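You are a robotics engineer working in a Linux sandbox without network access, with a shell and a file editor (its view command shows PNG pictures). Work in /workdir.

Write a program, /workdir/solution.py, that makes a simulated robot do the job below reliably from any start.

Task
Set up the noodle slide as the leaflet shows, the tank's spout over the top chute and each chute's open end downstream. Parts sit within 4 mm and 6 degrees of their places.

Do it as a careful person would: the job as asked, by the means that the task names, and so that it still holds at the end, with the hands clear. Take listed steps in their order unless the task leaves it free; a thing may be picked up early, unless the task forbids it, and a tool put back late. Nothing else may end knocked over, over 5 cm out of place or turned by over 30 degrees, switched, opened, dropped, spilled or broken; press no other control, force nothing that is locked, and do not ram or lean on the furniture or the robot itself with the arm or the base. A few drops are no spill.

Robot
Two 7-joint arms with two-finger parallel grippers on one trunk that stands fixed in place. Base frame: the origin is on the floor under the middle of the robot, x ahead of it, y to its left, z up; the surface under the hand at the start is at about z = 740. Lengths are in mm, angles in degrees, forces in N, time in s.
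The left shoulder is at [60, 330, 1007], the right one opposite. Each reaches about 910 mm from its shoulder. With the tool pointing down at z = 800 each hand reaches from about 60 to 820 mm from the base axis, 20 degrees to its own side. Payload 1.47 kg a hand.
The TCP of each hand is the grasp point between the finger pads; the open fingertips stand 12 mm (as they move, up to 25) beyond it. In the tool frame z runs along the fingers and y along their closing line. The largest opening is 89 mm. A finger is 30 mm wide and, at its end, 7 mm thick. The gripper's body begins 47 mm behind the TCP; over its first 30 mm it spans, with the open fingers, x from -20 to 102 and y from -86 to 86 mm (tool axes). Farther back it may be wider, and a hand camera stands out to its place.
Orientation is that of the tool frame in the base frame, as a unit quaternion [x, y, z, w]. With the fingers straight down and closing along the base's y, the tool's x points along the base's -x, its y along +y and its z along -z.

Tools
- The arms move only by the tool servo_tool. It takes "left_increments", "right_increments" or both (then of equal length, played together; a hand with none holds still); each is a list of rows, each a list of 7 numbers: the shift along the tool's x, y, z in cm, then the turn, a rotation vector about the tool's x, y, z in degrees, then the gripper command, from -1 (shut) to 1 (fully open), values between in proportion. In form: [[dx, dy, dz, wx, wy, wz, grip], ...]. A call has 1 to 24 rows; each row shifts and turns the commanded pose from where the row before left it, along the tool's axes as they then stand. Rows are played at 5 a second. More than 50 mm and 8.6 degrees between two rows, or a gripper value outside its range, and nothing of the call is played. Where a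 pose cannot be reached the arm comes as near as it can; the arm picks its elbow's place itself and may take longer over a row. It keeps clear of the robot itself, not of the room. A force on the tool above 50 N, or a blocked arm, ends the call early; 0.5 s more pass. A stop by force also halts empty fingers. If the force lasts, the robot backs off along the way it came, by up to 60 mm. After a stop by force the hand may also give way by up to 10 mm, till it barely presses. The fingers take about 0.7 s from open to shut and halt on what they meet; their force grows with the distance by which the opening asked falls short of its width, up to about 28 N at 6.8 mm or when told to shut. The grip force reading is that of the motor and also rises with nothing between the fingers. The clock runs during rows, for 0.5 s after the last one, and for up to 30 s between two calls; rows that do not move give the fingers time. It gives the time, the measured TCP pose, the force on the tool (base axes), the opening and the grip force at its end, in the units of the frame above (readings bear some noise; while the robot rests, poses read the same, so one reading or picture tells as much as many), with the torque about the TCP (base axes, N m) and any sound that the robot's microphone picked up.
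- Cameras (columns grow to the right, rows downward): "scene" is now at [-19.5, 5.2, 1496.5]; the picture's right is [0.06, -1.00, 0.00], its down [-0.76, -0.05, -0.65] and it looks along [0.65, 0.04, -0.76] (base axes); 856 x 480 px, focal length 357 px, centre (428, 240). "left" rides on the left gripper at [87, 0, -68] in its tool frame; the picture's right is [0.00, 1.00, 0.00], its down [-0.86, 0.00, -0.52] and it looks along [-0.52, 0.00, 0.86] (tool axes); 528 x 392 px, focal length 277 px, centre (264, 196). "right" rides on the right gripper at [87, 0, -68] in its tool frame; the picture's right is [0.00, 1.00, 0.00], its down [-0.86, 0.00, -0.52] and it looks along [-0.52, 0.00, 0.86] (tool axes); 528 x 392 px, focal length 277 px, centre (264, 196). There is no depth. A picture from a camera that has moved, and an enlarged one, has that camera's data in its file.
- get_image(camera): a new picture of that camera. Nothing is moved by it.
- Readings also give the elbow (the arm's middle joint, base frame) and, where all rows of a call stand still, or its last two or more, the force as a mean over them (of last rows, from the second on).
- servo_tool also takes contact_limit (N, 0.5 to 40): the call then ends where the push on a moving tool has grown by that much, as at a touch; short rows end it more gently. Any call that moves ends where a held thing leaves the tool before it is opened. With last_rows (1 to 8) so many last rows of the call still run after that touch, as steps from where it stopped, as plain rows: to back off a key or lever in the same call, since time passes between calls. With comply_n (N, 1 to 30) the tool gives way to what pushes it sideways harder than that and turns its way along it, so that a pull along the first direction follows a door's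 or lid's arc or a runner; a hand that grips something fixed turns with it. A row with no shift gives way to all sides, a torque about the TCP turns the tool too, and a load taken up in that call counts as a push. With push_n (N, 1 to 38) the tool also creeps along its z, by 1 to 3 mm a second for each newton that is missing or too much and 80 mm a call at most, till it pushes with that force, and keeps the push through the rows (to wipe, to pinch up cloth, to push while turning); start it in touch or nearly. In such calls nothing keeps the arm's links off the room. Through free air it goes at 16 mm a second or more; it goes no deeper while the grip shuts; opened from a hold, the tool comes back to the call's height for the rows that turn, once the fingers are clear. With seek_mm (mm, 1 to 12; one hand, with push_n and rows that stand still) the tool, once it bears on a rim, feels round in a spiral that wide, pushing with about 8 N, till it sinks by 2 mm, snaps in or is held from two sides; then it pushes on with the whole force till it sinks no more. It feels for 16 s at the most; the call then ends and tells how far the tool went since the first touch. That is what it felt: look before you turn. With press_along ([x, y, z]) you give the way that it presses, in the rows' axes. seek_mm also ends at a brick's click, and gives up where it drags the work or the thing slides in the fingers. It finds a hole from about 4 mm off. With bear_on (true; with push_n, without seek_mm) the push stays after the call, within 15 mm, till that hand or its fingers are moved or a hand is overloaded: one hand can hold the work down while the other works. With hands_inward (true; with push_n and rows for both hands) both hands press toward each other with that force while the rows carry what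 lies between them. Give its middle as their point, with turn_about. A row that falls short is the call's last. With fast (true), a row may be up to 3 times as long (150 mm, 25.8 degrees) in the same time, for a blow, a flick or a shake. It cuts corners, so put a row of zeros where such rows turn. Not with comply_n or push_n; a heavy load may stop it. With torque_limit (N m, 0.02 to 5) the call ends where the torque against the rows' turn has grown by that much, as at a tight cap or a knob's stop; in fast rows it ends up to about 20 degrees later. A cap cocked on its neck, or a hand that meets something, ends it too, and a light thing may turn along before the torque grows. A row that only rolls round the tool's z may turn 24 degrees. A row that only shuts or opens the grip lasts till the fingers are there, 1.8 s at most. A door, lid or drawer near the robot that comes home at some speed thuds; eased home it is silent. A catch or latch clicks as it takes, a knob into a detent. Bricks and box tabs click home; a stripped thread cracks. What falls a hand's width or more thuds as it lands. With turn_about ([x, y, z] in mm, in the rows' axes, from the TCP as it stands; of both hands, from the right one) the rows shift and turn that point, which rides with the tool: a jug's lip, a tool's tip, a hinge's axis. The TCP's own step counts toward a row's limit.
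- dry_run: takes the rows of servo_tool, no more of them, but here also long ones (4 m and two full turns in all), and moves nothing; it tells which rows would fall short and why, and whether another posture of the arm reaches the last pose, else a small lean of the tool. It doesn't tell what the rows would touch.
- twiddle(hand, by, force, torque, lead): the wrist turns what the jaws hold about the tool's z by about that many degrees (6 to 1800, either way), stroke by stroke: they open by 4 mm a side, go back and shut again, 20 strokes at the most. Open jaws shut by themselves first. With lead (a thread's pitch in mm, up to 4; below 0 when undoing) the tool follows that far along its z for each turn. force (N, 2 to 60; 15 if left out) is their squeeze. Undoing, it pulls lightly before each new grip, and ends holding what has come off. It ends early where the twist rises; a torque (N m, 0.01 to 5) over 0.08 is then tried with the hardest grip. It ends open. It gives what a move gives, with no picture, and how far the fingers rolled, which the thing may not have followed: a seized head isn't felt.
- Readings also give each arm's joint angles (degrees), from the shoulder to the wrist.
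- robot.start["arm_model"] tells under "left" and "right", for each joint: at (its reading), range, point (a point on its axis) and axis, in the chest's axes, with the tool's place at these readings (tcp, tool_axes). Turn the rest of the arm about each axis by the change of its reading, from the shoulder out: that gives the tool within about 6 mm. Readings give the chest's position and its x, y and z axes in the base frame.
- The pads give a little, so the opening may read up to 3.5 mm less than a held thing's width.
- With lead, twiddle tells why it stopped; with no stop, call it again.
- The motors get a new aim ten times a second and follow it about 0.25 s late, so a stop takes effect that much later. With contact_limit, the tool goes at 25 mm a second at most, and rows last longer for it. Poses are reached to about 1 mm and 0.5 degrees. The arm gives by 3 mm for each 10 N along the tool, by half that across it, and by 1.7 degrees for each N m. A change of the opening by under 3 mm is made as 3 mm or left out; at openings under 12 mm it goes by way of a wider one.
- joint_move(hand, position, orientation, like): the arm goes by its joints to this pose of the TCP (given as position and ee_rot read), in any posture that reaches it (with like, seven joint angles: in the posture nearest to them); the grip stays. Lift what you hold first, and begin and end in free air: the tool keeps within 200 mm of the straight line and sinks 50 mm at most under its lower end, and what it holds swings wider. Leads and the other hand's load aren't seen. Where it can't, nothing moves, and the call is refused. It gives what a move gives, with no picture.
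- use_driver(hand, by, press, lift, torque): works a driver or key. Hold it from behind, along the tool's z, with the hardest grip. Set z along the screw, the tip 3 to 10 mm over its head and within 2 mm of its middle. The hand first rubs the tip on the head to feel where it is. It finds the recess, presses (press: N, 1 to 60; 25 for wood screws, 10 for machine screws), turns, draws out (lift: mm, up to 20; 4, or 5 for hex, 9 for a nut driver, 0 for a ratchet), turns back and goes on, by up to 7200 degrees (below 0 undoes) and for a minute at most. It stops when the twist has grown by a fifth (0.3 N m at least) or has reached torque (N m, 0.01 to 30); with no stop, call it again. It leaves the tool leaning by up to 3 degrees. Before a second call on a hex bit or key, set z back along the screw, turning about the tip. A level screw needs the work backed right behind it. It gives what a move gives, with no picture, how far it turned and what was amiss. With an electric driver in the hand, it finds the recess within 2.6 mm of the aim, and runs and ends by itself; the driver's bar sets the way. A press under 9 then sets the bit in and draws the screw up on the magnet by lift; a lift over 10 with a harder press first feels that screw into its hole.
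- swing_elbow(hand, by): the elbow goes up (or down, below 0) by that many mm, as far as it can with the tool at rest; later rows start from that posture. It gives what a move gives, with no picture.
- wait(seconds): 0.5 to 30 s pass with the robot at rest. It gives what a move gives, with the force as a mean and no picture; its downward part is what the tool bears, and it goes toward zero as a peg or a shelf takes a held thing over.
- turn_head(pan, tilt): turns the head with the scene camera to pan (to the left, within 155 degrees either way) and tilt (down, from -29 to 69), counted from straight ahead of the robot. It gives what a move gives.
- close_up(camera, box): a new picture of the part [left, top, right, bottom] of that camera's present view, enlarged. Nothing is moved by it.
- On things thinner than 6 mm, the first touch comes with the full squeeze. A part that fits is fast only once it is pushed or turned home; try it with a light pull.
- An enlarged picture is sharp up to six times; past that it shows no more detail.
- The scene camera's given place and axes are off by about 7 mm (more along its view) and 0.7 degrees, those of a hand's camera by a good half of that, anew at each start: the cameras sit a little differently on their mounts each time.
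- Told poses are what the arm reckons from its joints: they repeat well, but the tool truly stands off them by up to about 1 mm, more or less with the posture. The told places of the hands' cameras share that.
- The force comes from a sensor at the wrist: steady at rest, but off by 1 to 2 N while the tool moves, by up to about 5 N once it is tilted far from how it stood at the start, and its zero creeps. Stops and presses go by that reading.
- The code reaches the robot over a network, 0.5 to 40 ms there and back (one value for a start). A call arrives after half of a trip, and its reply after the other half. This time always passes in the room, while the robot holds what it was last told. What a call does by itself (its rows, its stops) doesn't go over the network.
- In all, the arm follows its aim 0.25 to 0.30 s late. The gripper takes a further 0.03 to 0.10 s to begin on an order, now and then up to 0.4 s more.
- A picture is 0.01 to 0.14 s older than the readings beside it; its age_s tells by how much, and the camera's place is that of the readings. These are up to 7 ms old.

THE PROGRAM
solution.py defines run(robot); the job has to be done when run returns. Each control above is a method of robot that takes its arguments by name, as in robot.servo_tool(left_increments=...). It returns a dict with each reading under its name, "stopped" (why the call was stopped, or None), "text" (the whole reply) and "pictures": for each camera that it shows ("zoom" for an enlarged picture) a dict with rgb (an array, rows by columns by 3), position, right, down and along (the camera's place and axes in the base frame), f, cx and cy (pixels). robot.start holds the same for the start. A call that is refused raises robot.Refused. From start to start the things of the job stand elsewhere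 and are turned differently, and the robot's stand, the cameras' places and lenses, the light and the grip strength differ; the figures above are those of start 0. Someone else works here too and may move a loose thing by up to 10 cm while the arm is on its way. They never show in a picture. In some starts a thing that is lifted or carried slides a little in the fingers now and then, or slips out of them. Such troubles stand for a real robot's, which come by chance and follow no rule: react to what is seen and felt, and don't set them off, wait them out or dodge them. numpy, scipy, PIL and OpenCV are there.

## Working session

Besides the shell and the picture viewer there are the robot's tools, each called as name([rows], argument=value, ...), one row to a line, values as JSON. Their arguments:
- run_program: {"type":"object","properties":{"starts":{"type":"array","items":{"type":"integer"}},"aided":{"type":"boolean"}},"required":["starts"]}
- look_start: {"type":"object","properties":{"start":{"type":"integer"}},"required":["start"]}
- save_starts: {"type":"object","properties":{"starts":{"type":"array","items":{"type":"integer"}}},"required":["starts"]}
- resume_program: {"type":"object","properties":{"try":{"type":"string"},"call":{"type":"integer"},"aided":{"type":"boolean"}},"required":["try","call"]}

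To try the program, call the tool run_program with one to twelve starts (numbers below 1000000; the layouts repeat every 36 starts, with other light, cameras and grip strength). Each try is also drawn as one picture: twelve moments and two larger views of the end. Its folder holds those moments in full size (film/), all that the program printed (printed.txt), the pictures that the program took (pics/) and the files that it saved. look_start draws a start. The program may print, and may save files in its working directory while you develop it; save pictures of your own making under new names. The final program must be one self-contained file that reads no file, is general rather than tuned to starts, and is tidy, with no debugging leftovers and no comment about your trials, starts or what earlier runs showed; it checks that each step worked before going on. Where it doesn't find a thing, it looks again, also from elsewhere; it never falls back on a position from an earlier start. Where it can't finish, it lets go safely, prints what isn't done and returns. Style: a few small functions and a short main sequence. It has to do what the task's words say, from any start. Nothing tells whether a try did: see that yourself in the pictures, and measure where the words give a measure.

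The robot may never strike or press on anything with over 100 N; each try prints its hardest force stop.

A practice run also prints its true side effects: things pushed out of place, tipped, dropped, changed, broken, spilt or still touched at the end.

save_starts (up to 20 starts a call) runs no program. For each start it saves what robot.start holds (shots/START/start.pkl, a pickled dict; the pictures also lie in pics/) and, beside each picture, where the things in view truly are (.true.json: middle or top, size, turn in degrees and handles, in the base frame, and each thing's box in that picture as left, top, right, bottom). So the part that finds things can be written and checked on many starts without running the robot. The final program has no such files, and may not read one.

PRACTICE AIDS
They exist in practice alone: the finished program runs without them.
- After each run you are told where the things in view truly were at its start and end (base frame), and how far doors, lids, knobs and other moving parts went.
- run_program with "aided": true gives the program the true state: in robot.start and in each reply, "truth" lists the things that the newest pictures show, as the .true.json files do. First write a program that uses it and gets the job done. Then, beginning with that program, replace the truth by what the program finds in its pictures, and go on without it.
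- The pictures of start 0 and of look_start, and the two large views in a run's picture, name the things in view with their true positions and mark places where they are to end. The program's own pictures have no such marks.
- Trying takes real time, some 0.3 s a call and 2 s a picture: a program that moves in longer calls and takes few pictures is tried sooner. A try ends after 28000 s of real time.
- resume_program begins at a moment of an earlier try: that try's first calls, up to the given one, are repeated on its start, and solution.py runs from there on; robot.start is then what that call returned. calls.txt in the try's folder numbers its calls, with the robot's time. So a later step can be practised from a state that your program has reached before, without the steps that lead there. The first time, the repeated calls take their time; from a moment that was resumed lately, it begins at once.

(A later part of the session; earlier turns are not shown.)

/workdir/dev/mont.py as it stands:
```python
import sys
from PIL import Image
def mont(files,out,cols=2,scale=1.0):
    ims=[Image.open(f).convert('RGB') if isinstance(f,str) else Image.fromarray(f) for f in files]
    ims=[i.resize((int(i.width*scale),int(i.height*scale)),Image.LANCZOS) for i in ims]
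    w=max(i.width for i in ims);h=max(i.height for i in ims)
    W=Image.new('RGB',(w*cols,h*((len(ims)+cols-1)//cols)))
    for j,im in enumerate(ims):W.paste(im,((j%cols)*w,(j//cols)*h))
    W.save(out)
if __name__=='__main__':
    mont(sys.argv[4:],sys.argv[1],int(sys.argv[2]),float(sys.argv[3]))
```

```bash
cd /workdir; cat dev/p5_bench.py dev/p6_job.py dev/devlog.py
```

```text
# ---------------------------------------------------------------- knowing the table

FIXTURES = [BOARD, LEAFLET, RACK, TIN]
SEARCH_ORDER = [*FIXTURES, LONG_CHUTE, SHORT_CHUTE, PAIL, STRAINER, CUP, *list(POSTS.values())[::-1], TANK, LID]
LOOKOUTS = [("right", 750, -280), ("left", 720, 480), ("right", 470, -380), ("left", 450, 520), ("left", 750, 100),
            ("right", 400, 0)]


def overlaps(thing, others):
    return np.mean(Room(others).distance(apply(thing.pose, thing.kind.spots[:, :3])) < 2) > 0.25


def misplacement(thing, pose):
    """How far, in mm and in degrees, the thing is from that pose."""
    axes = (2, 0) if thing.kind.period else (2,)
    return (norm(thing.middle - Thing(thing.kind, pose).middle),
            max(angle_between(thing.pose[:3, axis], pose[:3, axis]) for axis in axes))


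class Bench:
    """The robot, and what it knows of the things on the table."""

    def __init__(self, robot):
        self.robot, self.things, self.failures = robot, [], []
        self.arms = {side: Arm(robot, side) for side in ("left", "right")}
        self.camera = Camera("scene")
        self.camera.balance(robot.start["pictures"]["scene"])
        self.overview = None

    def all(self, kind):
        return [thing for thing in self.things if thing.kind is kind]

    def others(self, thing):
        return [other for other in self.things if other is not thing]

    @property
    def board(self):
        return self.all(BOARD)[0]

    def missing(self, kind):
        return max(sum(place.kind is kind for place in PLACES), 1) - len(self.all(kind))

    def occupant(self, place):
        """The part that sits in this place, if any."""
        for thing in self.all(place.kind):
            shift, turn = misplacement(thing, self.board.pose @ place.pose)
            if shift < 3.3 and turn < 4.5:
                return thing
        return None

    def seat(self, place):
        """The place's pose, following the parts that it rests on."""
        pose = self.board.pose @ place.pose
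        for support in filter(self.occupant, place.on):
            top = (0, 0, support.kind.height)
            off = apply(self.occupant(support).pose, top) - apply(self.board.pose @ support.pose, top)
            pose = frame(off * (1, 1, 0) / len(place.on)) @ pose
        return pose

    def close_up(self, point, zoom=1000):
        """A part of the scene camera's view, with zoom as its focal length."""
        half = self.overview.size / 2 * self.overview.focal / zoom
        centre = np.clip(self.overview.project(np.array(point, float)), half, self.overview.size - half)
        reply = self.robot.close_up(camera="scene", box=np.r_[centre - half, centre + half].astype(int).tolist())
        return View(reply["pictures"]["zoom"], self.camera, np.vstack([arm.shadow() for arm in self.arms.values()]))

    def tiles(self):
        return [self.close_up((x, y, z)) for (x, z), y in product(((430, TABLE), (780, 840)), (-390, 60, 510))]

    def park(self):
        for arm in self.arms.values():
            arm.park(Room(self.things))

    def lookouts(self):
        """Pictures by the hands' cameras, one place after another."""
        for side, x, y in LOOKOUTS:
            yield self.use(self.arms[side]).look_at(np.array((x, y, TABLE)), Room(self.things))

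    def use(self, arm):
        """Gets the other arm out of the way, and this one out of an awkward posture."""
        for other in self.arms.values():
            if other is not arm or abs(arm.reading("joint angles")[2]) > 80:
                other.park(Room(self.things))
        return arm

    def get_ready(self):
        """Finds the board and learns from it how the three cameras sit on their mounts."""
        for arm in self.arms.values():
            arm.unfold()
        self.robot.turn_head(pan=0, tilt=50)
        self.overview = View(self.robot.get_image(camera="scene")["pictures"]["scene"], self.camera)
        loose, turns = (20, 20, 10, 1, 1, 5), [frame(yaw=yaw) for yaw in range(0, 360, 4)]
        for view in chain([self.overview], self.lookouts()):
            found = [refit([view], Thing(BOARD, pose), [], loose)
                     for pose in guesses(view, BOARD, turns, grid(300, 500, 8, (600, 60, TABLE)), 4)]
            seen = max(found, key=lambda thing: thing.support, default=None)
            if seen and seen.support > 0.5:
                break
        else:
            raise Trouble("the board is not to be found")
        seen = refit([self.close_up(seen.middle, 1300)], seen, [], loose)
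        board = Thing(BOARD, frame((*seen.pose[:2, 3], TABLE), heading(seen.pose[:3, 0])))
        self.things = [board]
        self.search(LEAFLET, [self.overview], [self.overview])
        views = [self.use(arm).look_at(board.middle + (0, aside * arm.sign, 0), Room(self.things), yaw * arm.sign, pitch)
                 for arm in self.arms.values() for aside, yaw, pitch in ((90, 100, 0), (0, 0, 35), (0, -100, 0))]

        def place(x, view):
            return board.pose @ nudge(x[:6]), view.told @ nudge(x[6:12] if view.camera.name == "left" else x[12:18])

        x, _ = solve(matches_for(views, board, []), place, (15, 15, 0, 0, 0, 2, *(5, 5, 5, 0.6, 0.6, 0.6) * 2),
                     (25, 16, 10, 6, 3, 2, 1.2))
        board.pose = board.pose @ nudge(x[:6])
        self.arms["left"].camera.error, self.arms["right"].camera.error = nudge(x[6:12]), nudge(x[12:])
        if seen.support > 0.5:
            self.camera.error = inv(self.overview.told) @ board.pose @ inv(seen.pose) @ self.overview.told
        self.things = [board]

    def footholds(self, step):
        """Free points all over the table; on the board and in the rack where they lie over those."""
        points = grid(420, 760, step, (650, 60, TABLE))
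        for thing in self.things:
            near = np.flatnonzero(abs(points[:, :2] - thing.pose[:2, 3]).max(1) < thing.kind.radius)
            inside = near[Room([thing]).distance(points[near] * (1, 1, 0) + (0, 0, TABLE + 22), table=False) < 4]
            if thing.kind in (BOARD, RACK):
                points[inside, 2] += BOARD_TOP if thing.kind is BOARD else 6
            else:
                points = np.delete(points, inside, axis=0)
        return points

    def candidates(self, kind, view, shifts):
        turns = [frame(yaw=yaw) for yaw in range(0, kind.period or 1, 6)]
        for pose in guesses(view, kind, turns, shifts, 8 if kind.period else 5, 3 if kind.radius < 50 else 5):
            if kind in (LONG_CHUTE, SHORT_CHUTE):
                fine = [frame(yaw=heading(pose[:3, 0]) + yaw + flip) for yaw in range(-6, 7, 2) for flip in (0, 180)]
                yield from guesses(view, kind, fine, np.float32(apply(pose, grid(45, 7.5, 2.5))), 2, 2.5)
            else:
                yield pose

    def search(self, kind, views, fresh):
        """Looks for missing things of this kind in the fresh pictures, and judges them by all."""
        while self.missing(kind):
            shifts = self.footholds(4 if kind.radius < 50 else 6)
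            poses = [pose for view in fresh for pose in self.candidates(kind, view, shifts)]
            poses += [board.pose @ place.pose for board in self.all(BOARD) for place in PLACES if place.kind is kind]
            found = [refit(views, Thing(kind, pose), self.things, (8, 8, 1, 0, 0, 5 * bool(kind.period)), (8, 4, 2, 1.2))
                     for pose in poses if not overlaps(Thing(kind, pose), self.things)]
            best = max((thing for thing in found if not overlaps(thing, self.things)), key=lambda t: t.certainty, default=None)
            if best is None or best.certainty < (0.3 if kind in FIXTURES else 0.5):
                return
            self.things.append(best)

    def check(self, views):
        """Forgets the things that are no longer where they were."""
        for thing in list(self.things):
            seen = refit(views, thing, self.others(thing), (4, 4, 1, 0, 0, 2 * bool(thing.kind.period)), (5, 3, 2, 1.2))
            if seen.in_sight >= 40 and seen.likeness < 0.25:
                self.things.remove(thing)
            elif seen.certainty > 0.5 and norm(seen.middle - thing.middle) > 2.5:
                thing.pose = seen.pose

    def survey(self, views=()):
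        """Brings the knowledge of the table up to date, looking from further places while a part is missing."""
        self.park()
        tiles = self.tiles()
        views = [*tiles, *views]
        self.check(tiles)
        for fresh in chain([tiles], ([view] for view in self.lookouts())):
            views += [view for view in fresh if view not in views]
            for kind in filter(self.missing, SEARCH_ORDER):
                self.search(kind, views, fresh)
            if not any(self.missing(kind) for kind in SEARCH_ORDER if kind is not TIN):
                break
        if not self.all(BOARD):
            raise Trouble("the board is not to be found")


# ---------------------------------------------------------------- choosing the next move

def options(bench, thing, instead_of):
    return {arm: ways(arm, thing, bench.others(instead_of), bench.failures) for arm in bench.arms.values()}


def free_spots(bench, thing):
    """Places on the table, among the other things and near both arms, where the thing could be set down."""
    known = np.float32([apply(t.pose, t.kind.skin)[:, :2].mean(0) for t in bench.things] + bench.ground)
    hull, room = cv2.convexHull(known), Room(bench.others(thing))
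    points = [p for p in grid(300, 480, 60, (550, 0, TABLE)) if cv2.pointPolygonTest(hull, p[:2].tolist(), True) > 0]
    poses = [frame(p, yaw) for p in sorted(points, key=lambda p: np.hypot(p[0] - 400, p[1]))
             for yaw in range(0, thing.kind.period or 1, 90)]
    skin = thing.kind.skin * (1, 1, 0)
    return [pose for pose in poses if min(room.distance(apply(pose, skin) + (0, 0, z), table=False).min() for z in (10, 60)) > 30]


def choose(bench, step):
    """The best move for a step: straight to a place or, if no arm can do that well, to a spot on the way."""
    placed = [bench.occupant(place) for place in PLACES]
    open_places = [place for place in step if not bench.occupant(place)]
    takes = {thing: options(bench, thing, thing) for kind in {place.kind for place in open_places}
             for thing in bench.all(kind) if thing not in placed}
    pairs = [(thing, place, options(bench, Thing(place.kind, bench.seat(place)), thing))
             for place in open_places for thing in takes if thing.kind is place.kind]
    if not pairs:
        raise Trouble(f"no {open_places[0].kind.name} is to be found")
    moves = [join(thing, takes[thing], leaves, place.sink) for thing, place, leaves in pairs]
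    for move, (_, place, _) in zip(moves, pairs):
        move.cost += 6 * open_places.index(place)
    best = min(moves, key=lambda move: move.cost)
    for thing, place, leaves in pairs[:2] if best.cost > 100 else []:
        for pose in free_spots(bench, thing)[:16]:
            between = options(bench, Thing(thing.kind, pose), thing)
            move = join(thing, takes[thing], between, 0)
            move.cost += join(thing, between, leaves, 0).cost + 30
            best = min(best, move, key=lambda move: move.cost)
    if not np.isfinite(best.cost):
        raise Trouble(f"no hand can bring the {best.thing.kind.name} to its place")
    return best


# ---------------------------------------------------------------- moving a part

def follow_thing(bench, arm, thing, freedom):
    """Fits a standing thing anew in the hand's picture; returns how far it was off."""
    view = arm.look()
    seen = refit([view], thing, bench.others(thing), (freedom, freedom, 0.7, 0, 0, freedom / 2 * bool(thing.kind.period)))
    if seen.in_sight >= 12 and seen.likeness < 0.35:
        bench.things.remove(thing)
        raise Trouble(f"the {thing.kind.name} is not where it was")
    off, thing.pose = norm(seen.middle - thing.middle), seen.pose
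    return off


def take(bench, move):
    """Takes the thing and lifts it; returns its pose in the tool's frame."""
    arm, thing, grip = bench.use(move.arm), move.thing, GRIPS[move.thing.kind]
    hold, arm.error = inv(thing.pose) @ move.take, np.eye(4)
    arm.open_to(grip.opening)
    arm.travel(raised(move.take, HOVER), Room(bench.things))
    follow_thing(bench, arm, thing, 6)
    arm.move([raised(thing.pose @ hold, 48), thing.pose @ hold], step=10, contact_limit=6)
    if follow_thing(bench, arm, thing, 2) > 6:
        raise Trouble(f"the {thing.kind.name} has moved")
    if abs((inv(arm.pose) @ thing.pose @ hold)[1, 3]) > 1:
        arm.move([thing.pose @ hold] * 2, step=5)
    arm.open_to(0)
    if abs(arm.opening - grip.width) > 4.5:
        raise Trouble(f"the fingers did not close on the {thing.kind.name}")
    held = inv(arm.pose) @ thing.pose
    arm.move([raised(arm.pose, 30)], step=10)
    return held


def both_views(bench, arm, thing, held=None):
    """The hand's picture, with the arm's error corrected by the board, and the head's."""
    arm.error = np.eye(4)
    view = arm.look()
    if held is not None:
        thing.pose = arm.pose @ held
    board = bench.board
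    seen = refit([view], board, bench.others(board), (1, 1, 1, 0.25, 0.25, 0.4), (5, 3, 2, 1.2), frame(arm.pose[:3, 3]))
    if seen.in_sight > 30 and seen.support > 0.5:
        arm.error = view.shift = board.pose @ inv(seen.pose)
    if held is not None:
        thing.pose = arm.pose @ held
    return [view, bench.close_up(thing.middle, 1400)]


def measure_held(bench, arm, thing, held):
    """The thing's pose in the tool's frame as the pictures show it."""
    views = both_views(bench, arm, thing, held)
    freedom = (3, 3, 3, 4, 4, 3) if thing.kind in (PAIL, STRAINER) else (3, 1, 3, 1.5, 4, 1.5)
    seen = refit(views, thing, bench.others(thing), freedom, (14, 8, 5, 3, 2, 1.2), arm.pose)
    if seen.likeness < 0.3:
        raise Trouble(f"the {thing.kind.name} is not seen in the hand")
    thing.pose = seen.pose
    return inv(arm.pose) @ seen.pose


def lower(bench, arm, thing, held, goal, sink):
    """Lines the thing up over its seat and lowers it till it is seated."""
    for attempt in range(5):
        for _ in range(3):
            held = measure_held(bench, arm, thing, held)
            shift, turn = misplacement(thing, raised(goal, thing.pose[2, 3] - goal[2, 3]))
            arm.settle(raised(goal, sink + 8) @ inv(held))
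            if shift < 4 and turn < 2:
                break
        touched = not arm.follow([raised(goal, -3) @ inv(held)], step=2.5, contact_limit=5)
        if arm.opening < GRIPS[thing.kind].width - 5:
            raise Trouble(f"the {thing.kind.name} slipped out")
        thing.pose = arm.pose @ held
        if thing.pose[2, 3] - goal[2, 3] < 2.5:
            return
        arm.move([raised(goal, sink + 12) @ inv(held)], step=10)
    raise Trouble(f"the {thing.kind.name} does not go into its seat")


def let_go(bench, arm, thing):
    arm.open_to(GRIPS[thing.kind].opening)
    arm.move([arm.within_reach(raised(arm.pose, height)) for height in (10, 20, 30, 45, HOVER)])


def transfer(bench, move):
    arm, thing = move.arm, move.thing
    goal = move.leave @ inv(move.take) @ thing.pose
    held = take(bench, move)
    arm.travel(raised(goal, move.sink + 15) @ inv(held), Room(bench.others(thing)), apply(held, thing.kind.skin), 20)
    lower(bench, arm, thing, held, goal, move.sink)
    let_go(bench, arm, thing)
    seen = refit(both_views(bench, arm, thing), thing, bench.others(thing), (2, 2, 2, 2, 2, 2 * bool(thing.kind.period)), (5, 3, 2, 1.2))
    if seen.likeness < 0.3:
        bench.things.remove(thing)
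        raise Trouble(f"the {thing.kind.name} did not stay")
    thing.pose = seen.pose


def next_step(bench):
    return next((step for step in STEPS if not all(map(bench.occupant, step))), None)


def run(robot):
    bench = Bench(robot)
    bench.get_ready()
    bench.survey()
    bench.ground = [t.pose[:2, 3] for t in bench.things]
    troubles = 0
    for _ in range(26):
        step = next_step(bench)
        if step is None or troubles > 2:
            break
        move = choose(bench, step)
        try:
            transfer(bench, move)
        except Trouble as trouble:
            print(trouble)
            troubles += 1
            if move.arm.grip == -1 and move.arm.opening > 4:
                break
            move.arm.open_to(max(move.arm.opening, GRIPS[move.thing.kind].opening))
            move.arm.follow([move.arm.within_reach(raised(move.arm.pose, HOVER))], step=15)
            bench.survey()
    bench.survey()
    for place in PLACES:
        if not bench.occupant(place):
            print("not in place:", place.kind.name)


# ---- development logging (not part of the final program)
import pickle, time, traceback
np.set_printoptions(precision=2, suppress=True, linewidth=170)
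_LOG = open('log.txt', 'w')
_print = print
def log(*a):
    _LOG.write(' '.join(map(str, a)) + '\n'); _LOG.flush()
def print(*a):
    log('PRINT', *a); _print(*a)
class Spy:
    def __init__(s, robot):
        s._r = robot; s.start = robot.start; s.Refused = robot.Refused; s.calls = []; s.last = robot.start; s.prev = None
    def __getattr__(s, name):
        def call(**k):
            r = getattr(s._r, name)(**k)
            s.calls.append((name, k, r))
            if 'left_position' in r:
                s.last = r
                side = k.get('hand') or ('left' if 'left_increments' in k else 'right')
                rows = k.get(side + '_increments', [])
                log('  c%d t=%.1f %s n=%d %s' % (len(s.calls), r['t'], name[:5], len(rows), side[0]), r[side + '_position'], 'q', np.round(r[side + '_joint angles']).astype(int), 'F', r[side + '_ft_force'], 'w', r[side + '_gripper_width'], {a: b for a, b in k.items() if 'incr' not in a and name == 'servo_tool'} or '', (r['stopped'] or '')[:90], r.get('sound') or '')
            else:
                log('  c%d' % len(s.calls), name, k if name != 'dry_run' else r['text'][:300])
            if 'truth' in r:
                cur = {(t['name'], tuple(t['centre']), t['yaw'], t['tilt']) for t in r['truth']}
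                if s.prev is not None and cur - s.prev: log('      T', sorted(cur - s.prev))
                s.prev = cur if s.prev is None or len(cur) >= 16 else s.prev | cur
            return r
        return call
import sys
_refit = refit
def refit(views, thing, others, freedom, *a, **k):
    r = _refit(views, thing, others, freedom, *a, **k)
    who = sys._getframe(1).f_code.co_name
    if who not in ('search', '<listcomp>', '<genexpr>') and not (who == 'check' and r.likeness > .5 and norm(r.middle - thing.middle) < 2):
        ax = a[1] if len(a) > 1 else frame(thing.middle)
        log('    FIT', who, thing.kind.name, 'sup %.2f n%d' % (r.support, r.in_sight), np.round(r.colours, 1), 'd', as_six(inv(ax) @ r.pose @ inv(thing.pose) @ ax), 'at', r.pose[:3, 3].round(1), 'tilt %.1f' % tilt(r.pose))
    return r
_choose = choose
def choose(bench, step):
    global BENCH
    BENCH = bench
    m = _choose(bench, step)
    STATES.append((len(SPY.calls), [(t.kind.name, t.pose) for t in bench.things], {c.name: (c.gains, c.error) for c in [bench.camera] + [a.camera for a in bench.arms.values()]}))
    log('MOVE', m.thing.kind.name, m.arm.side, 'cost %.0f' % m.cost, 'sink', m.sink, m.arm.polar(m.take).round(), m.arm.polar(m.leave).round(), 'cpu %.0f' % time.process_time())
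    return m
STATES = []
_run = run
def run(robot):
    global SPY
    SPY = Spy(robot); t0 = time.process_time()
    try:
        _run(SPY)
    except Exception:
        log(traceback.format_exc()); _print(traceback.format_exc()[-1500:])
    finally:
        log('cpu', time.process_time() - t0)
        pickle.dump(STATES, open('states.pkl', 'wb'))
        pickle.dump([('start', {}, robot.start)] + SPY.calls, open('log.pkl', 'wb'))
```

```bash
cd /workdir; head -c 9000 runs/009_start0/log.txt; echo; echo ======; cut -c1-220 runs/009_start4/log.txt | grep -v "^  c" | head -40
```

```text
  c1 t=1.4 servo n=4 l [562.3, 338.6, 1180.1] q [ 125  -38  -84   66  -41  112 -156] F [0.0, -0.3, 0.2] w 88.8   
  c2 t=5.8 joint n=0 l [229.8, 679.9, 1149.5] q [-63 -15  -1 103   0  92   0] F [0.1, -0.1, -0.2] w 88.8   
  c3 t=7.1 servo n=3 r [437.3, -149.3, 1180.3] q [  83  -13  -49   90  -10   98 -146] F [-0.7, -0.8, -0.5] w 88.8   
  c4 t=10.8 joint n=0 r [229.7, -680.4, 1150.0] q [-64 -15  -1 102   0  93   0] F [0.0, 0.1, 0.3] w 88.8   
  c5 t=11.8 turn_ n=0 r [230.0, -680.3, 1150.0] q [-63 -15  -1 102   0  93   0] F [0.3, 0.0, 0.2] w 88.8   
  c6 get_image {'camera': 'scene'}
    FIT get_ready board sup 0.81 n344 [1. 0. 1. 1. 1.] d [ 11.32   3.47 -10.46   0.28   0.63   1.75] at [587.2  79.5 729.5] tilt 0.7
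    FIT get_ready board sup 0.12 n344 [0.4 0.4 0.  0.2 0.4] d [ 3.59 -4.71 -0.28 -0.31 -0.22 -0.09] at [ 611.6 -152.8  739.7] tilt 0.4
    FIT get_ready board sup 0.15 n344 [0.7 0.7 0.  0.  0.7] d [-2.57  1.67  3.81 -0.58 -0.16 -0.19] at [ 677.5 -130.5  743.8] tilt 0.6
    FIT get_ready board sup 0.12 n344 [0.6 0.7 0.  0.5 0.4] d [-3.89 -0.09  1.04 -0.47  0.1  -0.8 ] at [ 596.1 -148.2  741. ] tilt 0.5
  c7 close_up {'camera': 'scene', 'box': [280, 180, 515, 312]}
    FIT get_ready board sup 1.00 n344 [1. 1. 1. 1. 1.] d [-1.65 -0.13  2.2   0.01 -0.23  0.03] at [585.6  79.4 731.7] tilt 0.5
  c8 t=17.2 servo n=17 l [600.7, 298.6, 1150.3] q [-20  20  34  64 -11 100  93] F [0.1, 0.4, 0.5] w 88.8   
  c9 t=18.4 servo n=3 l [601.7, 297.4, 1041.9] q [-24  15  32  89  -8  79  92] F [0.2, -0.1, 0.1] w 88.8   
  c10 t=19.5 wait n=0 r [230.0, -680.1, 1150.0] q [-63 -15  -1 102   0  93   0] F [-0.1, -0.2, 0.1] w 88.8   
  c11 get_image {'camera': 'left'}
  c12 t=20.2 servo n=1 l [601.4, 297.8, 1062.9] q [-23  15  32  85  -8  82  92] F [0.3, 0.2, -0.2] w 88.8   
  c13 t=24.1 servo n=16 l [531.6, 105.4, 1065.0] q [ -4 -17  28 131  16  30 -12] F [-0.1, -0.2, -0.1] w 88.8   
  c14 t=25.1 wait n=0 r [230.0, -680.0, 1150.1] q [-63 -15  -1 102   0  93   0] F [-0.7, 0.1, 0.0] w 88.8   
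  c15 get_image {'camera': 'left'}
  c16 t=28.7 servo n=15 l [509.3, -27.0, 1065.2] q [ 16  22  30  74 -11  86 -81] F [-0.1, 0.0, -0.2] w 88.8   
  c17 t=29.5 servo n=1 l [510.0, -25.8, 1042.1] q [ 15  22  30  79 -11  82 -80] F [0.1, 0.0, 0.5] w 88.8   
  c18 t=30.5 wait n=0 r [230.0, -680.0, 1150.0] q [-63 -15  -1 102   0  93   0] F [-0.5, 0.0, 0.3] w 88.8   
  c19 get_image {'camera': 'left'}
  c20 t=31.7 servo n=3 l [510.1, -25.8, 1150.0] q [ 22  30  29  49 -14 104 -80] F [0.6, 0.4, 0.1] w 88.8   
  c21 t=37.0 servo n=24 l [308.6, 655.5, 1151.7] q [-34 -12 -16  98  -3  93  -7] F [0.2, 0.5, -0.1] w 88.8   
  c22 t=38.3 servo n=3 l [230.3, 680.6, 1152.1] q [-43 -16 -17 102  -5  93   4] F [-0.1, 0.1, 0.0] w 88.8   
  c23 t=39.0 servo n=1 l [230.7, 679.3, 1149.9] q [-43 -16 -17 102  -5  93   4] F [0.3, 0.4, 0.0] w 88.8   
  c24 t=45.0 servo n=23 r [614.7, -137.6, 1148.0] q [  7  36  29  38 -18 109  94] F [-0.4, -0.4, 0.3] w 88.8   
  c25 t=47.0 servo n=3 r [633.2, -130.9, 1042.6] q [ -2  31  32  66 -16  87  96] F [-0.4, 0.0, 0.2] w 88.8   
  c26 t=48.0 wait n=0 r [633.3, -131.0, 1042.5] q [ -2  31  32  66 -16  87  96] F [-0.5, 0.1, 0.1] w 88.8   
  c27 get_image {'camera': 'right'}
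  c28 t=49.5 servo n=1 r [632.4, -130.8, 1063.3] q [ -1  32  32  62 -16  91  96] F [-0.7, -0.1, -0.2] w 88.8   
  c29 t=53.2 servo n=15 r [538.4, 42.1, 1063.7] q [-14   2  52 114  -4  29   2] F [-0.8, 0.4, 0.1] w 88.8   
  c30 t=54.2 wait n=0 r [538.4, 42.8, 1064.1] q [-14   2  52 114  -4  29   3] F [-0.7, 0.6, 0.4] w 88.8   
  c31 get_image {'camera': 'right'}
  c32 t=57.9 servo n=15 r [480.9, 155.9, 1064.6] q [ 34  50  48  35 -36 104 -78] F [-0.5, -0.2, 0.4] w 88.8   
  c33 t=59.4 servo n=1 r [488.2, 164.5, 1043.5] q [ 33  51  48  37 -36 101 -78] F [-0.5, 0.4, 0.0] w 88.8   
  c34 t=60.4 wait n=0 r [488.0, 164.5, 1043.4] q [ 33  51  48  37 -36 101 -78] F [-0.7, 0.1, -0.1] w 88.8   
  c35 get_image {'camera': 'right'}
  c36 t=62.5 servo n=3 r [445.2, 115.0, 1148.2] q [ 30  40  49  38 -31 110 -78] F [-0.7, -0.3, -0.3] w 88.8   
  c37 t=68.6 servo n=24 r [460.7, -567.8, 1148.6] q [-51   0  20  87   0  93 -26] F [-0.2, 0.4, 0.0] w 88.8   
  c38 t=71.2 servo n=10 r [228.6, -678.5, 1149.3] q [-72 -15   6 103   2  93  -2] F [-0.2, -0.7, 0.0] w 88.8   
  c39 t=72.7 servo n=1 r [229.5, -680.0, 1150.7] q [-72 -15   7 102   1  93  -2] F [-0.5, 0.2, -0.1] w 88.8   
  c40 close_up {'camera': 'scene', 'box': [434, 211, 739, 382]}
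  c41 close_up {'camera': 'scene', 'box': [251, 210, 557, 382]}
  c42 close_up {'camera': 'scene', 'box': [68, 210, 373, 381]}
  c43 close_up {'camera': 'scene', 'box': [411, 88, 716, 259]}
  c44 close_up {'camera': 'scene', 'box': [255, 87, 560, 258]}
  c45 close_up {'camera': 'scene', 'box': [98, 86, 404, 258]}
  c46 t=101.0 servo n=22 r [745.1, -282.9, 1152.7] q [-19  30  37  60 -21  70   9] F [-1.0, 0.3, 0.5] w 88.8   
  c47 t=102.2 servo n=3 r [745.3, -277.6, 1057.8] q [-25  28  39  80 -23  54  12] F [-0.8, 0.5, 0.6] w 88.8   
  c48 t=103.3 wait n=0 r [745.3, -277.8, 1057.9] q [-25  28  39  80 -22  54  12] F [-0.8, 0.5, 0.2] w 88.8   
  c49 get_image {'camera': 'right'}
  c50 t=104.9 servo n=3 r [744.5, -278.9, 1148.9] q [-19  30  38  61 -22  70  10] F [-0.8, 0.7, 0.3] w 88.8   
  c51 t=110.0 servo n=22 r [229.8, -678.5, 1149.3] q [-73 -16   7 103   2  92  -2] F [-0.3, 0.1, 0.0] w 88.8   
  c52 t=114.0 servo n=17 l [715.9, 480.3, 1149.6] q [-15  22   3  67  -2  66   1] F [0.4, 0.2, -0.3] w 88.8   
  c53 t=115.3 servo n=3 l [715.3, 478.2, 1057.3] q [-15  20   3  86  -1  50   0] F [0.7, 0.1, -0.5] w 88.8   
  c54 t=116.3 wait n=0 r [229.9, -678.1, 1148.8] q [-73 -16   7 103   2  92  -2] F [0.3, -0.1, 0.3] w 88.8   
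  c55 get_image {'camera': 'left'}
MOVE pail right cost 8 sink 5 [  17.  484. -217.   -2.   -0.    0.] [  52.  658. -194.   46.   -0.    0.] cpu 27
  c56 t=118.4 servo n=3 l [714.2, 477.6, 1150.6] q [-15  22   3  68  -1  66   0] F [0.0, 0.0, -0.2] w 88.8   
  c57 t=122.5 servo n=17 l [230.3, 681.2, 1149.0] q [-43 -16 -17 103  -5  92   4] F [0.2, -0.2, -0.2] w 88.8   
  c58 t=123.6 servo n=1 r [229.9, -678.3, 1148.6] q [-73 -16   7 103   2  92  -2] F [-0.6, -0.6, -0.1] w 31.6   
  c59 t=127.7 servo n=18 r [523.6, -190.0, 1147.9] q [-33   6  54  82  -5  94   6] F [-0.4, -0.1, -0.4] w 31.6   
  c60 t=129.9 servo n=8 r [522.9, -187.4, 860.7] q [-30  16  49 122 -16  48  14] F [0.1, 0.3, 0.8] w 31.6   
  c61 t=130.9 wait n=0 r [522.4, -187.9, 860.4] q [-30  16  49 122 -16  48  14] F [-0.4, -0.2, 0.4] w 31.6   
  c62 get_image {'camera': 'right'}
    FIT follow_thing pail sup 0.91 n65 [0.9] d [ 2.63 -1.28 -0.95  0.    0.    0.  ] at [ 538.  -236.4  740. ] tilt 0.0
  c63 t=134.3 servo n=8 r [526.2, -190.5, 788.2] q [-24  26  41 124 -27  40  20] F [-0.4, 0.0, 0.2] w 31.6 {'contact_limit': 6}  
  c64 t=135.3 wait n=0 r [526.4, -190.6, 788.6] q [-24  26  41 124 -27  40  20] F [-0.3, -0.1, 0.2] w 31.6   
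  c65 get_image {'camera': 'right'}
    FIT follow_thing pail sup 0.80 n60 [0.7] d [-0.09  0.03 -0.25  0.    0.    0.  ] at [ 537.9 -236.4  739.8] tilt 0.0
  c66 t=136.3 servo n=1 r [526.5, -190.7, 789.9] q [-23  25  41 123 -27  40  21] F [-1.1, -0.9, 3.0] w 7.3   
      T [('catch pail', (538.0, -234.0, 763.0), -90.0, 1)]
  c67 t=137.4 servo n=3 r [526.1, -191.4, 818.3] q [-26  22  44 123 -22  43  17] F [0.1, -0.2, -0.5] w 6.8   
      T [('catch pail', (538.0, -234.0, 790.0), -89.0, 3)]
  c68 t=138.2 servo n=1 r [525.5, -191.1, 854.1] q [-28  17  47 122 -17  48  13] F [0.0, -0.2, -0.6] w 6.8   
      T [('catch pail', (537.0, -234.0, 826.0), -89.0, 3)]
  c69 t=141.9 servo n=12 r [471.8, 186.8, 855.5] q [ 22  55  50  70 -42  72 -26] F [-0.2, 0.0, -0.2] w 6.8   
      T [('catch pail', (517.0, 193.0, 828.0), -7.0, 2)]
  c70 t=143.4 servo n=1 r [468.5, 187.1, 833.3] q [ 22  56  49  71 -43  70 -26] F [-0.3, -0.2, -0.3] w 6.8   
      T [('catch pail', (513.0, 193.0, 806.0), -6.0, 2)]
  c71 t=144.4 wait n=0 r [468.5, 187.1, 833.3] q [ 22  56  49  71 -43  70 -26] F [-0.5, -0.4, -0.5] w 6.8   
      T [('catch pail', (513.0, 193.0, 805.0), -6.0, 2)]
  c72 get_image {'camera': 'right'}
    FIT both_views board sup 0.94 n64 [1. 1.] d [-0.65 -0.13  0.27 -0.08  0.05 -0.04] at [578.7  81.4 740.3] tilt 0.1
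  c73 close_up {'camera': 'scene', 'box': [241, 191, 459, 313]}
    FIT measure_held pail sup 0.74 n82 [0.5] d [ 0.53 -0.93 -1.29  2.34 -0.12 -0.42] at [512.9 193.1 782.4] tilt 2.3
  c74 t=145.5 servo n=2 r [469.7, 185.4, 826.8] q [ 21  55  49  75 -44  67 -24] F [-0.5, 0.0, -0.3] w 6.8   
      T [('catch pail', (515.0, 192.0, 801.0), -7.0, 0)]
  c75 t=146.4 servo n=2 r [469.8, 186.6, 825.5] q [ 22  55  49  75 -44  67 -24] F [-0.2, 0.0, -0.2] w 6.8   
      T [('catch pail', (515.0, 193.0, 799.0), -7.0, 0)]
  c76 t=147.3 servo n=2 r [469.6, 186.5, 826.5] q [ 22  55  48  75 -45  66 -23] F [-0.3, -0.1, -0.5] w 6.8   
      T [('catch pail', (515.0, 193.0, 801.0), -7.0, 0)]
  c77 t=148.3 wait n=0 r [469.6, 186.6, 826.3] q [ 22  55  49  75 -45  66 -23] F [-0.3, 0.0, -0.7] w 6.8  
======
    FIT get_ready board sup 0.18 n344 [0.5 0.6 0.  0.1 0.6] d [ 9.65  0.13 -8.22  0.39  1.18  0.73] at [769.4 -51.8 731.8] tilt 1.2
    FIT get_ready board sup 0.12 n344 [0.5 0.  0.  0.4 0.4] d [-1.41  1.18  0.03  0.09  1.15  1.5 ] at [582.4 -26.8 740. ] tilt 1.2
    FIT get_ready board sup 0.19 n344 [0.3 0.8 0.  0.  0.8] d [-5.08 -0.73  6.78  0.42  0.29  2.58] at [834.9 -20.6 746.8] tilt 0.5
    FIT get_ready board sup 0.08 n344 [0.7 0.1 0.  0.4 0.4] d [-1.   -2.54  3.4   0.53  0.1   1.77] at [511.  -54.4 743.4] tilt 0.5
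    FIT get_ready board sup 0.13 n202 [0.5 1.  0.  0.8] d [ 1.23  2.56  0.64 -0.03 -0.07  1.35] at [745.2 -17.4 740.6] tilt 0.1
    FIT get_ready board sup 0.10 n177 [0.4 0.  0.6] d [-2.67 -3.59  6.94 -0.01 -0.24  0.64] at [869.4  16.4 746.9] tilt 0.2
    FIT get_ready board sup 0.25 n44 [0.9] d [-2.26 -1.4  -1.55 -0.23 -0.04  0.35] at [485.7  26.6 738.5] tilt 0.2
    FIT get_ready board sup 0.13 n228 [0.6 0.1 0.2 0.4] d [-0.12  3.48 -5.2   0.28 -0.44 -0.6 ] at [680.   -0.5 734.8] tilt 0.5
    FIT get_ready board sup 0.11 n134 [0.3 0.  0.5] d [ 2.14  0.48  3.27 -0.37  0.34  0.25] at [730.1 156.4 743.3] tilt 0.5
    FIT get_ready board sup 0.17 n59 [0.9 0.  0. ] d [-3.05 -0.71  4.75 -0.15  0.13 -0.03] at [588.9  99.3 744.7] tilt 0.2
    FIT get_ready board sup 0.21 n160 [0.4 0.  0.5] d [ 1.44  4.35  5.05  1.04 -1.1   0.03] at [825.7 144.6 745.1] tilt 1.5
    FIT get_ready board sup 0.12 n123 [0.2 0.8] d [-1.52 -0.46  0.33 -0.3  -0.38  1.16] at [518.6 115.5 740.3] tilt 0.5
    FIT get_ready board sup 0.11 n116 [0.5 0.6] d [-3.7  -1.25  3.32  0.12  0.02 -0.81] at [668.3 -45.2 743.3] tilt 0.1
    FIT get_ready board sup 0.13 n227 [0.4 0.  0.4 0. ] d [-1.54 -2.63  6.82  0.85  0.4   0.31] at [566.4 -38.5 746.8] tilt 0.9
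    FIT get_ready board sup 0.09 n176 [0.5 0.2 0.3] d [-3.16 -0.06  2.45 -0.19  0.09  1.4 ] at [ 668.8 -164.1  742.4] tilt 0.2
    FIT get_ready board sup 0.12 n250 [0.7 0.  0.3 0.4] d [ 3.89 -0.44 -1.26  0.33  0.3  -2.33] at [651.8 -84.4 738.7] tilt 0.4
    FIT get_ready board sup 0.10 n164 [0.3 0.2 0.5] d [ 3.71 -4.42 -1.73 -0.2  -0.26  0.13] at [707.8 519.5 738.3] tilt 0.3
    FIT get_ready board sup 0.14 n161 [0.5 0.  0.  0.3] d [ 3.14  3.55  2.93  0.55 -0.4   1.88] at [547.2 183.7 742.9] tilt 0.7
    FIT get_ready board sup 0.92 n60 [1.] d [ 8.64  5.87  5.06 -0.21  0.11  5.5 ] at [392.6  97.8 745.1] tilt 0.2
    FIT get_ready board sup 0.53 n92 [0.3 1. ] d [-4.16  7.21  5.45 -0.24 -0.04 -4.2 ] at [459.8  99.2 745.4] tilt 0.2
    FIT get_ready board sup 0.06 n310 [0.4 0.  0.1 0.  0. ] d [-14.23  -5.69  25.5    0.25   2.85  -0.32] at [377.8  92.2 770.6] tilt 3.0
    FIT check board sup 0.05 n532 [0.3 0.  0.  0.  0. ] d [-2.62 -0.5  -0.19  0.    0.   -0.32] at [388.6 100.5 739.8] tilt 0.0
Traceback (most recent call last):
  File "solution.py", line 1270, in run
    _run(SPY)
    ~~~~^^^^^
  File "solution.py", line 1194, in run
    bench.survey()
    ~~~~~~~~~~~~^^
  File "solution.py", line 1045, in survey
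    raise Trouble("the board is not to be found")
<run_path>.Trouble: the board is not to be found

cpu 34.698598472
```

```bash
cd /workdir; cat dev/tl.py dev/t2.py dev/t3.py dev/t6.py
```

```text
"test helpers"
import pickle,json,glob,time,sys
import numpy as np,cv2
np.set_printoptions(precision=2,suppress=True,linewidth=170)
from mont import mont
for f in sorted(glob.glob('/workdir/dev/p[0-9]_*.py')):exec(compile(open(f).read(),f,'exec'),globals())
NAMES={'noodle slide board':BOARD,'short bamboo post':POSTS['white'],'medium bamboo post':POSTS['yellow'],'long bamboo post':POSTS['red'],'longest bamboo post':POSTS['black'],'long bamboo chute':LONG_CHUTE,'short bamboo chute':SHORT_CHUTE,'catch pail':PAIL,'woven strainer':STRAINER,'dipping cup':CUP,'bamboo water tank':TANK,'tank lid':LID}
def true_things(tr):
    out=[]
    for t in tr:
        if t['name'] not in NAMES:continue
        k=NAMES[t['name']];T=frame([*t['centre'][:2],t['foot_top_z'][0]],t['yaw'])
        if k is TANK:T=T@frame((-17.5,0,0))
        out.append(Thing(k,T))
    return out
def start_truth(st):
    th={}
    for c in ['scene','left','right']:
        for t in json.load(open(f'/workdir/shots/{st}/pics/000_{c}.true.json'))['things']:th[(t['name'],tuple(t['centre']))]=t
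    return true_things(th.values())
def load(run,st):
    L=pickle.load(open(f'/workdir/runs/{run}/log.pkl','rb'));S=pickle.load(open(f'/workdir/shots/{st}/start.pkl','rb'))
    cams={n:Camera(n) for n in('scene','left','right')}
    for n,c in cams.items():c.balance(S['pictures'][n])
    V=[];last=S
    for n,k,r in L:
        if 'left_position' in r:last=r
        if n in('get_image','close_up'):
            v=View(list(r['pictures'].values())[0],cams[k['camera']]);v.reply=last;V.append(v)
    return V,cams
def draw(v,things,others=(),k=1):
    im=cv2.resize(v.rgb.clip(0,255).astype(np.uint8),None,fx=k,fy=k,interpolation=cv2.INTER_CUBIC)
    for t in things:
        for m in matches_for([v],t,[o for o in list(things)+list(others) if o is not t]):
            for p in v.project(apply(t.pose,m.edges[:,:3])):cv2.circle(im,tuple((((p+.5)*k-.5)*16).astype(int).tolist()),18,(255,0,255),-1,cv2.LINE_AA,4)
    return im

class FakeRobot:
    def __init__(s,start):s.start=start
def load2(run):
    L=pickle.load(open(f'/workdir/runs/{run}/log.pkl','rb'));S=L[0][2]
    arms={n:Arm(FakeRobot(S),n) for n in('left','right')};sc=Camera('scene');sc.balance(S['pictures']['scene'])
    V=[];last=S
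    for i,(n,k,r) in enumerate(L):
        if 'left_position' in r:last=r
        if n in('get_image','close_up'):
            for a in arms.values():a.reply=last
            c=k['camera'];pic=list(r['pictures'].values())[0]
            if c=='scene':v=View(pic,sc,np.vstack([a.shadow() for a in arms.values()]))
            else:a=arms[c];v=View(pic,a.camera,a.balls(a.pose[None],a.opening)[0])
            v.reply=last;v.call=i;v.truth=r.get('truth');V.append(v)
    return V,arms,sc
from tl import *
import collections
def calibrate(views, board):
    cameras=list(dict.fromkeys(v.camera for v in views))
    def place(x,v):
        i=6+6*cameras.index(v.camera);return board.pose@nudge(x[:6]),v.told@nudge(x[i:i+6])
    x,q=solve(matches_for(views,board,[]),place,(15,15,0,0,0,2)+(5,5,5,.6,.6,.6)*2,(25,16,10,6,3,2,1.2))
    for i,c in enumerate(cameras):c.error=nudge(x[6+6*i:12+6*i])
    return board.pose@nudge(x[:6]),q,x[6:]
def prep(st,verbose=False):
    V,arms,sc=load2(f'008_start{st}');T=start_truth(st);B=[t for t in T if t.kind is BOARD][0];tiles=V[1:7]
    p=refit(tiles,Thing(BOARD,B.pose),[],(20,20,10,1,1,5),(25,16,10,6,3,2,1.2)).pose
    b=Thing(BOARD,frame((*p[:2,3],TABLE),heading(p[:3,0])))
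    b.pose,q,x=calibrate(V[7:10]+V[13:16],b)
    if verbose:print('   ',round(q,2),x,as_six(inv(B.pose)@b.pose))
    sc.error=inv(V[0].told)@b.pose@inv(p)@V[0].told
    return V,T,b
if __name__=='__main__':
  stats=collections.defaultdict(list)
  for st in range(10):
    V,T,b=prep(st,True)
    for t in T:
      for tag,vs in(('s',V[1:7]),('h',V[7:])):
        oth=[o for o in T if o is not t]
        pose,q=refit(vs,t,oth,(5,5,0,0,0,3),(5,3,2,1.2))
        for v in vs:
            m=t.kind.spots;P=apply(pose,m[:,:3]);r,cc,_=v.pixels(P);e=v.pose[:3,3]-P
            ok=v.shows(P,Room(T))&((m[:,3:6]@pose[:3,:3].T*e).sum(1)>.25*norm(e,axis=1))
            for i in np.flatnonzero(ok):
                x=v.rgb[r[i],cc[i]]+4;stats[(list(COLOURS)[int(m[i,6])],t.kind.name.split()[-1],tag)].append([np.log(x[0]/x[1]),np.log(x[2]/x[1]),x.mean()-4])
  for k in sorted(stats):print(k,len(stats[k]),*np.percentile(stats[k],[5,50,95],axis=0).T)
from t2 import *
V,T,b=prep(9)
def crop(v,t,oth,half=75,draw_=True):
    c=v.project(t.middle);k=v.focal/norm(t.middle-v.pose[:3,3]);h=half*k;K=150/h
    M=np.array([[K,0,150-K*c[0]],[0,K,150-K*c[1]]]);im=cv2.warpAffine(v.rgb.clip(0,255).astype(np.uint8),M,(300,300),flags=cv2.INTER_CUBIC)
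    if draw_:
      for m in matches_for([v],t,oth):
        for p in v.project(apply(t.pose,m.edges[:,:3])):cv2.circle(im,tuple(((M@np.r_[p,1])*16).astype(int).tolist()),16,(255,0,255),-1,cv2.LINE_AA,4)
    return im
if __name__=='__main__':
  out=[]
  def best(kind,shifts,turns=[np.eye(4)]):
    G=[g for v in V[1:7] for g in guesses(v,kind,turns,shifts,2)];R=[refit(V[1:7],Thing(kind,g),T,(8,8,0,0,0,3*bool(kind.period)),(10,6,3,2,1.2)) for g in G]
    print(kind.name,[(p[:2,3].round(),round(heading(p[:3,0])),round(float(q),2)) for p,q in R]);return Thing(kind,max(R,key=lambda r:r[1])[0])
  AREA=grid(380,750,5,(620,60,TABLE))
  lid=best(LID,AREA);rack=Thing(RACK,frame((710.5,-191,740),-90))
  for t,half in ((lid,45),([t for t in T if t.kind is STRAINER][0],70),([t for t in T if t.kind is CUP][0],45),(rack,130)):
    vs=[v for v in V[1:] if v.pixels(t.middle)[2]][:6]
    t.pose,q=refit(vs,t,[o for o in T if o is not t],(5,5,0,0,0,2));print(t.kind.name,q)
    out+=[crop(v,t,[o for o in T if o is not t],half) for v in (vs*6)[:6]]
  mont(out,'/workdir/pics/m.png',6)
"offline planner test on true layouts, with things found in the data"
from t2 import *
def bench_from(st):
    V,T,b=prep(st);S=pickle.load(open(f'/workdir/shots/{st}/start.pkl','rb'))
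    B=Bench(FakeRobot(S));B.things=[b];tiles=V[1:7];t0=time.time();views=list(tiles)
    for fresh in [tiles]+[[V[i]] for i in (17,11,16,10,12,18)]:
        views+=[v for v in fresh if v not in views]
        for kind in filter(B.missing,SEARCH_ORDER):B.search(kind,views,fresh)
        m=[k.name for k in SEARCH_ORDER if B.missing(k)]
        if not m:break
        print('   missing',m)
    s=''
    for c in B.things[1:]:
        e=min([(norm(t.pose[:2,3]-c.pose[:2,3]),abs(wrap(heading(t.pose[:3,0])-heading(c.pose[:3,0])))*bool(c.kind.period)) for t in T if t.kind is c.kind],default=(0,0))
        s+=' %s %.2f e%.0f/%.0f'%(''.join(w[0]+w[-1] for w in c.kind.name.split()),c.certainty,*e)
    print(st,'%.1fs'%(time.time()-t0),s)
    pickle.dump([(t.kind.name,t.pose) for t in B.things],open(f'things{st}.pkl','wb'))
    return B
if __name__=='__main__':
  for st in map(int,sys.argv[1:]):bench_from(st)
```

```bash
cd /workdir; grep -v "^  c" runs/009_start0/log.txt | cut -c1-200 | sed -n 14,75p
```

```text
      T [('catch pail', (513.0, 193.0, 805.0), -6.0, 2)]
    FIT both_views board sup 0.94 n64 [1. 1.] d [-0.65 -0.13  0.27 -0.08  0.05 -0.04] at [578.7  81.4 740.3] tilt 0.1
    FIT measure_held pail sup 0.74 n82 [0.5] d [ 0.53 -0.93 -1.29  2.34 -0.12 -0.42] at [512.9 193.1 782.4] tilt 2.3
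      T [('catch pail', (515.0, 192.0, 801.0), -7.0, 0)]
      T [('catch pail', (515.0, 193.0, 799.0), -7.0, 0)]
      T [('catch pail', (515.0, 193.0, 801.0), -7.0, 0)]
    FIT both_views board sup 0.80 n65 [1. 1.] d [-0.67 -0.25  0.55 -0.09  0.08 -0.03] at [578.7  81.3 740.6] tilt 0.1
    FIT measure_held pail sup 0.75 n76 [0.4] d [ 0.02 -0.1  -0.38  0.09 -0.11 -0.02] at [516.1 192.8 777.4] tilt 0.2
      T [('catch pail', (515.0, 192.0, 801.0), -7.0, 0)]
      T [('catch pail', (515.0, 192.0, 800.0), -7.0, 0)]
      T [('catch pail', (516.0, 193.0, 800.0), -7.0, 0)]
      T [('catch pail', (516.0, 192.0, 787.0), -7.0, 0)]
      T [('catch pail', (516.0, 192.0, 786.0), -7.0, 0)]
    FIT both_views board sup 0.98 n202 [1.  1.  0.9 1. ] d [-0.5  -0.35 -0.04 -0.08  0.01 -0.05] at [578.9  81.1 740.1] tilt 0.1
    FIT transfer pail sup 0.88 n122 [0.9] d [ 0.02  0.04  0.73 -0.1   0.08 -0.  ] at [516.3 192.3 764. ] tilt 0.2
MOVE strainer right cost 9 sink 24 [  -6.  488. -220.  -24.   -0.    0.] [  51.  660. -175.   46.   -0.    0.] cpu 27
    FIT follow_thing strainer sup 0.97 n60 [0.9] d [ 4.29 -2.34 -1.43  0.    0.    0.  ] at [ 526.4 -423.8  738.4] tilt 0.0
    FIT follow_thing strainer sup 0.84 n55 [0.8] d [ 0.24  0.17 -0.73  0.    0.    0.  ] at [ 526.7 -423.6  737.7] tilt 0.0
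      T [('woven strainer', (527.0, -422.0, 760.0), 7.0, 1)]
      T [('woven strainer', (526.0, -422.0, 785.0), 6.0, 6)]
      T [('woven strainer', (527.0, -422.0, 922.0), 6.0, 6)]
      T [('woven strainer', (514.0, 193.0, 922.0), 134.0, 5)]
      T [('woven strainer', (515.0, 192.0, 844.0), 134.0, 5)]
    FIT both_views board sup 0.99 n99 [1. 1.] d [-0.22 -0.41 -0.12 -0.07  0.05 -0.01] at [579.2  81.1 739.9] tilt 0.1
    FIT measure_held strainer sup 0.48 n85 [0.7] d [ 0.34  1.04  7.46  0.76 -4.33 -0.77] at [517.7 190.1 818.1] tilt 4.3
      T [('woven strainer', (514.0, 192.0, 842.0), 133.0, 7)]
      T [('woven strainer', (515.0, 193.0, 843.0), 134.0, 7)]
      T [('woven strainer', (513.0, 192.0, 843.0), 134.0, 8)]
    FIT both_views board sup 0.87 n114 [1.  0.8 1. ] d [-0.36 -0.33  0.1  -0.15  0.06 -0.05] at [579.   81.  740.2] tilt 0.2
    FIT measure_held strainer sup 0.44 n88 [0.7] d [-0.45 -0.43  2.4  -2.5  -0.4   0.13] at [517.7 191.5 815.8] tilt 2.3
      T [('woven strainer', (513.0, 194.0, 844.0), 134.0, 9)]
      T [('woven strainer', (512.0, 193.0, 844.0), 133.0, 9)]
    FIT both_views board sup 0.92 n107 [1. 1. 1.] d [-0.26 -0.37  0.21 -0.15  0.11 -0.06] at [578.9  80.9 740.3] tilt 0.2
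    FIT measure_held strainer sup 0.50 n90 [0.8] d [-0.31  0.2   1.09  1.08  2.7   0.23] at [514.8 194.3 814.9] tilt 2.8
      T [('woven strainer', (512.0, 193.0, 845.0), 134.0, 7)]
      T [('woven strainer', (514.0, 192.0, 846.0), 133.0, 7)]
      T [('woven strainer', (513.0, 192.0, 845.0), 134.0, 7)]
      T [('catch pail', (514.0, 192.0, 786.0), -7.0, 0), ('woven strainer', (513.0, 192.0, 810.0), 134.0, 7)]
      T [('woven strainer', (514.0, 193.0, 803.0), 134.0, 0)]
    FIT both_views board sup 0.91 n211 [1. 1. 1. 1.] d [-0.02 -0.12  0.3  -0.09  0.11 -0.03] at [579.2  81.3 740.3] tilt 0.1
    FIT transfer strainer sup 0.88 n110 [1.] d [-2.15  0.94 -0.68  0.19  0.06 -0.  ] at [513.9 193.2 780.8] tilt 0.1
MOVE strainer left cost 0 sink 24 [ -11.  468. -179.    4.    0.    0.] [ -11.  471. -175.    4.   -0.    0.] cpu 28
    FIT follow_thing strainer sup 0.83 n59 [0.8] d [-3.28 -2.23 -0.46  0.   -0.    0.  ] at [510.6 191.  780.3] tilt 0.1
    FIT follow_thing strainer sup 0.80 n56 [0.8] d [-0.93 -0.34  0.93  0.   -0.    0.  ] at [509.7 190.6 781.3] tilt 0.1
      T [('catch pail', (514.0, 192.0, 787.0), -8.0, 1), ('woven strainer', (512.0, 192.0, 803.0), 132.0, 1)]
      T [('catch pail', (514.0, 194.0, 786.0), -6.0, 0), ('woven strainer', (512.0, 193.0, 825.0), 132.0, 8)]
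      T [('woven strainer', (512.0, 193.0, 859.0), 132.0, 8)]
      T [('woven strainer', (521.0, 195.0, 860.0), 132.0, 8)]
      T [('woven strainer', (520.0, 193.0, 840.0), 132.0, 7)]
      T [('woven strainer', (519.0, 193.0, 840.0), 132.0, 7)]
    FIT both_views board sup 0.89 n65 [1.  0.3] d [-0.68 -0.62  0.6  -0.24 -0.01 -0.01] at [578.9  80.5 741.3] tilt 0.2
    FIT measure_held strainer sup 0.73 n109 [1.] d [-0.33  2.94 -1.31  7.96  1.33  0.17] at [518.4 195.8 819. ] tilt 7.9
      T [('woven strainer', (518.0, 194.0, 838.0), 132.0, 0)]
      T [('woven strainer', (518.0, 192.0, 837.0), 132.0, 1)]
      T [('woven strainer', (518.0, 192.0, 838.0), 132.0, 1)]
    FIT both_views board sup 0.91 n56 [] d [-0.67 -0.68  0.82 -0.23  0.02  0.01] at [578.9  80.6 741.4] tilt 0.2
    FIT measure_held strainer sup 0.81 n111 [0.9] d [-0.21  0.84  0.45  0.09 -0.28  0.13] at [515.5 191.4 816.9] tilt 0.1
      T [('woven strainer', (519.0, 193.0, 838.0), 132.0, 1)]
      T [('woven strainer', (519.0, 193.0, 838.0), 132.0, 0)]
      T [('woven strainer', (519.0, 193.0, 839.0), 132.0, 1)]
      T [('catch pail', (517.0, 192.0, 787.0), -5.0, 1), ('woven strainer', (519.0, 192.0, 805.0), 132.0, 1)]
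      T [('catch pail', (517.0, 192.0, 786.0), -6.0, 0), ('woven strainer', (518.0, 192.0, 803.0), 131.0, 0)]
```

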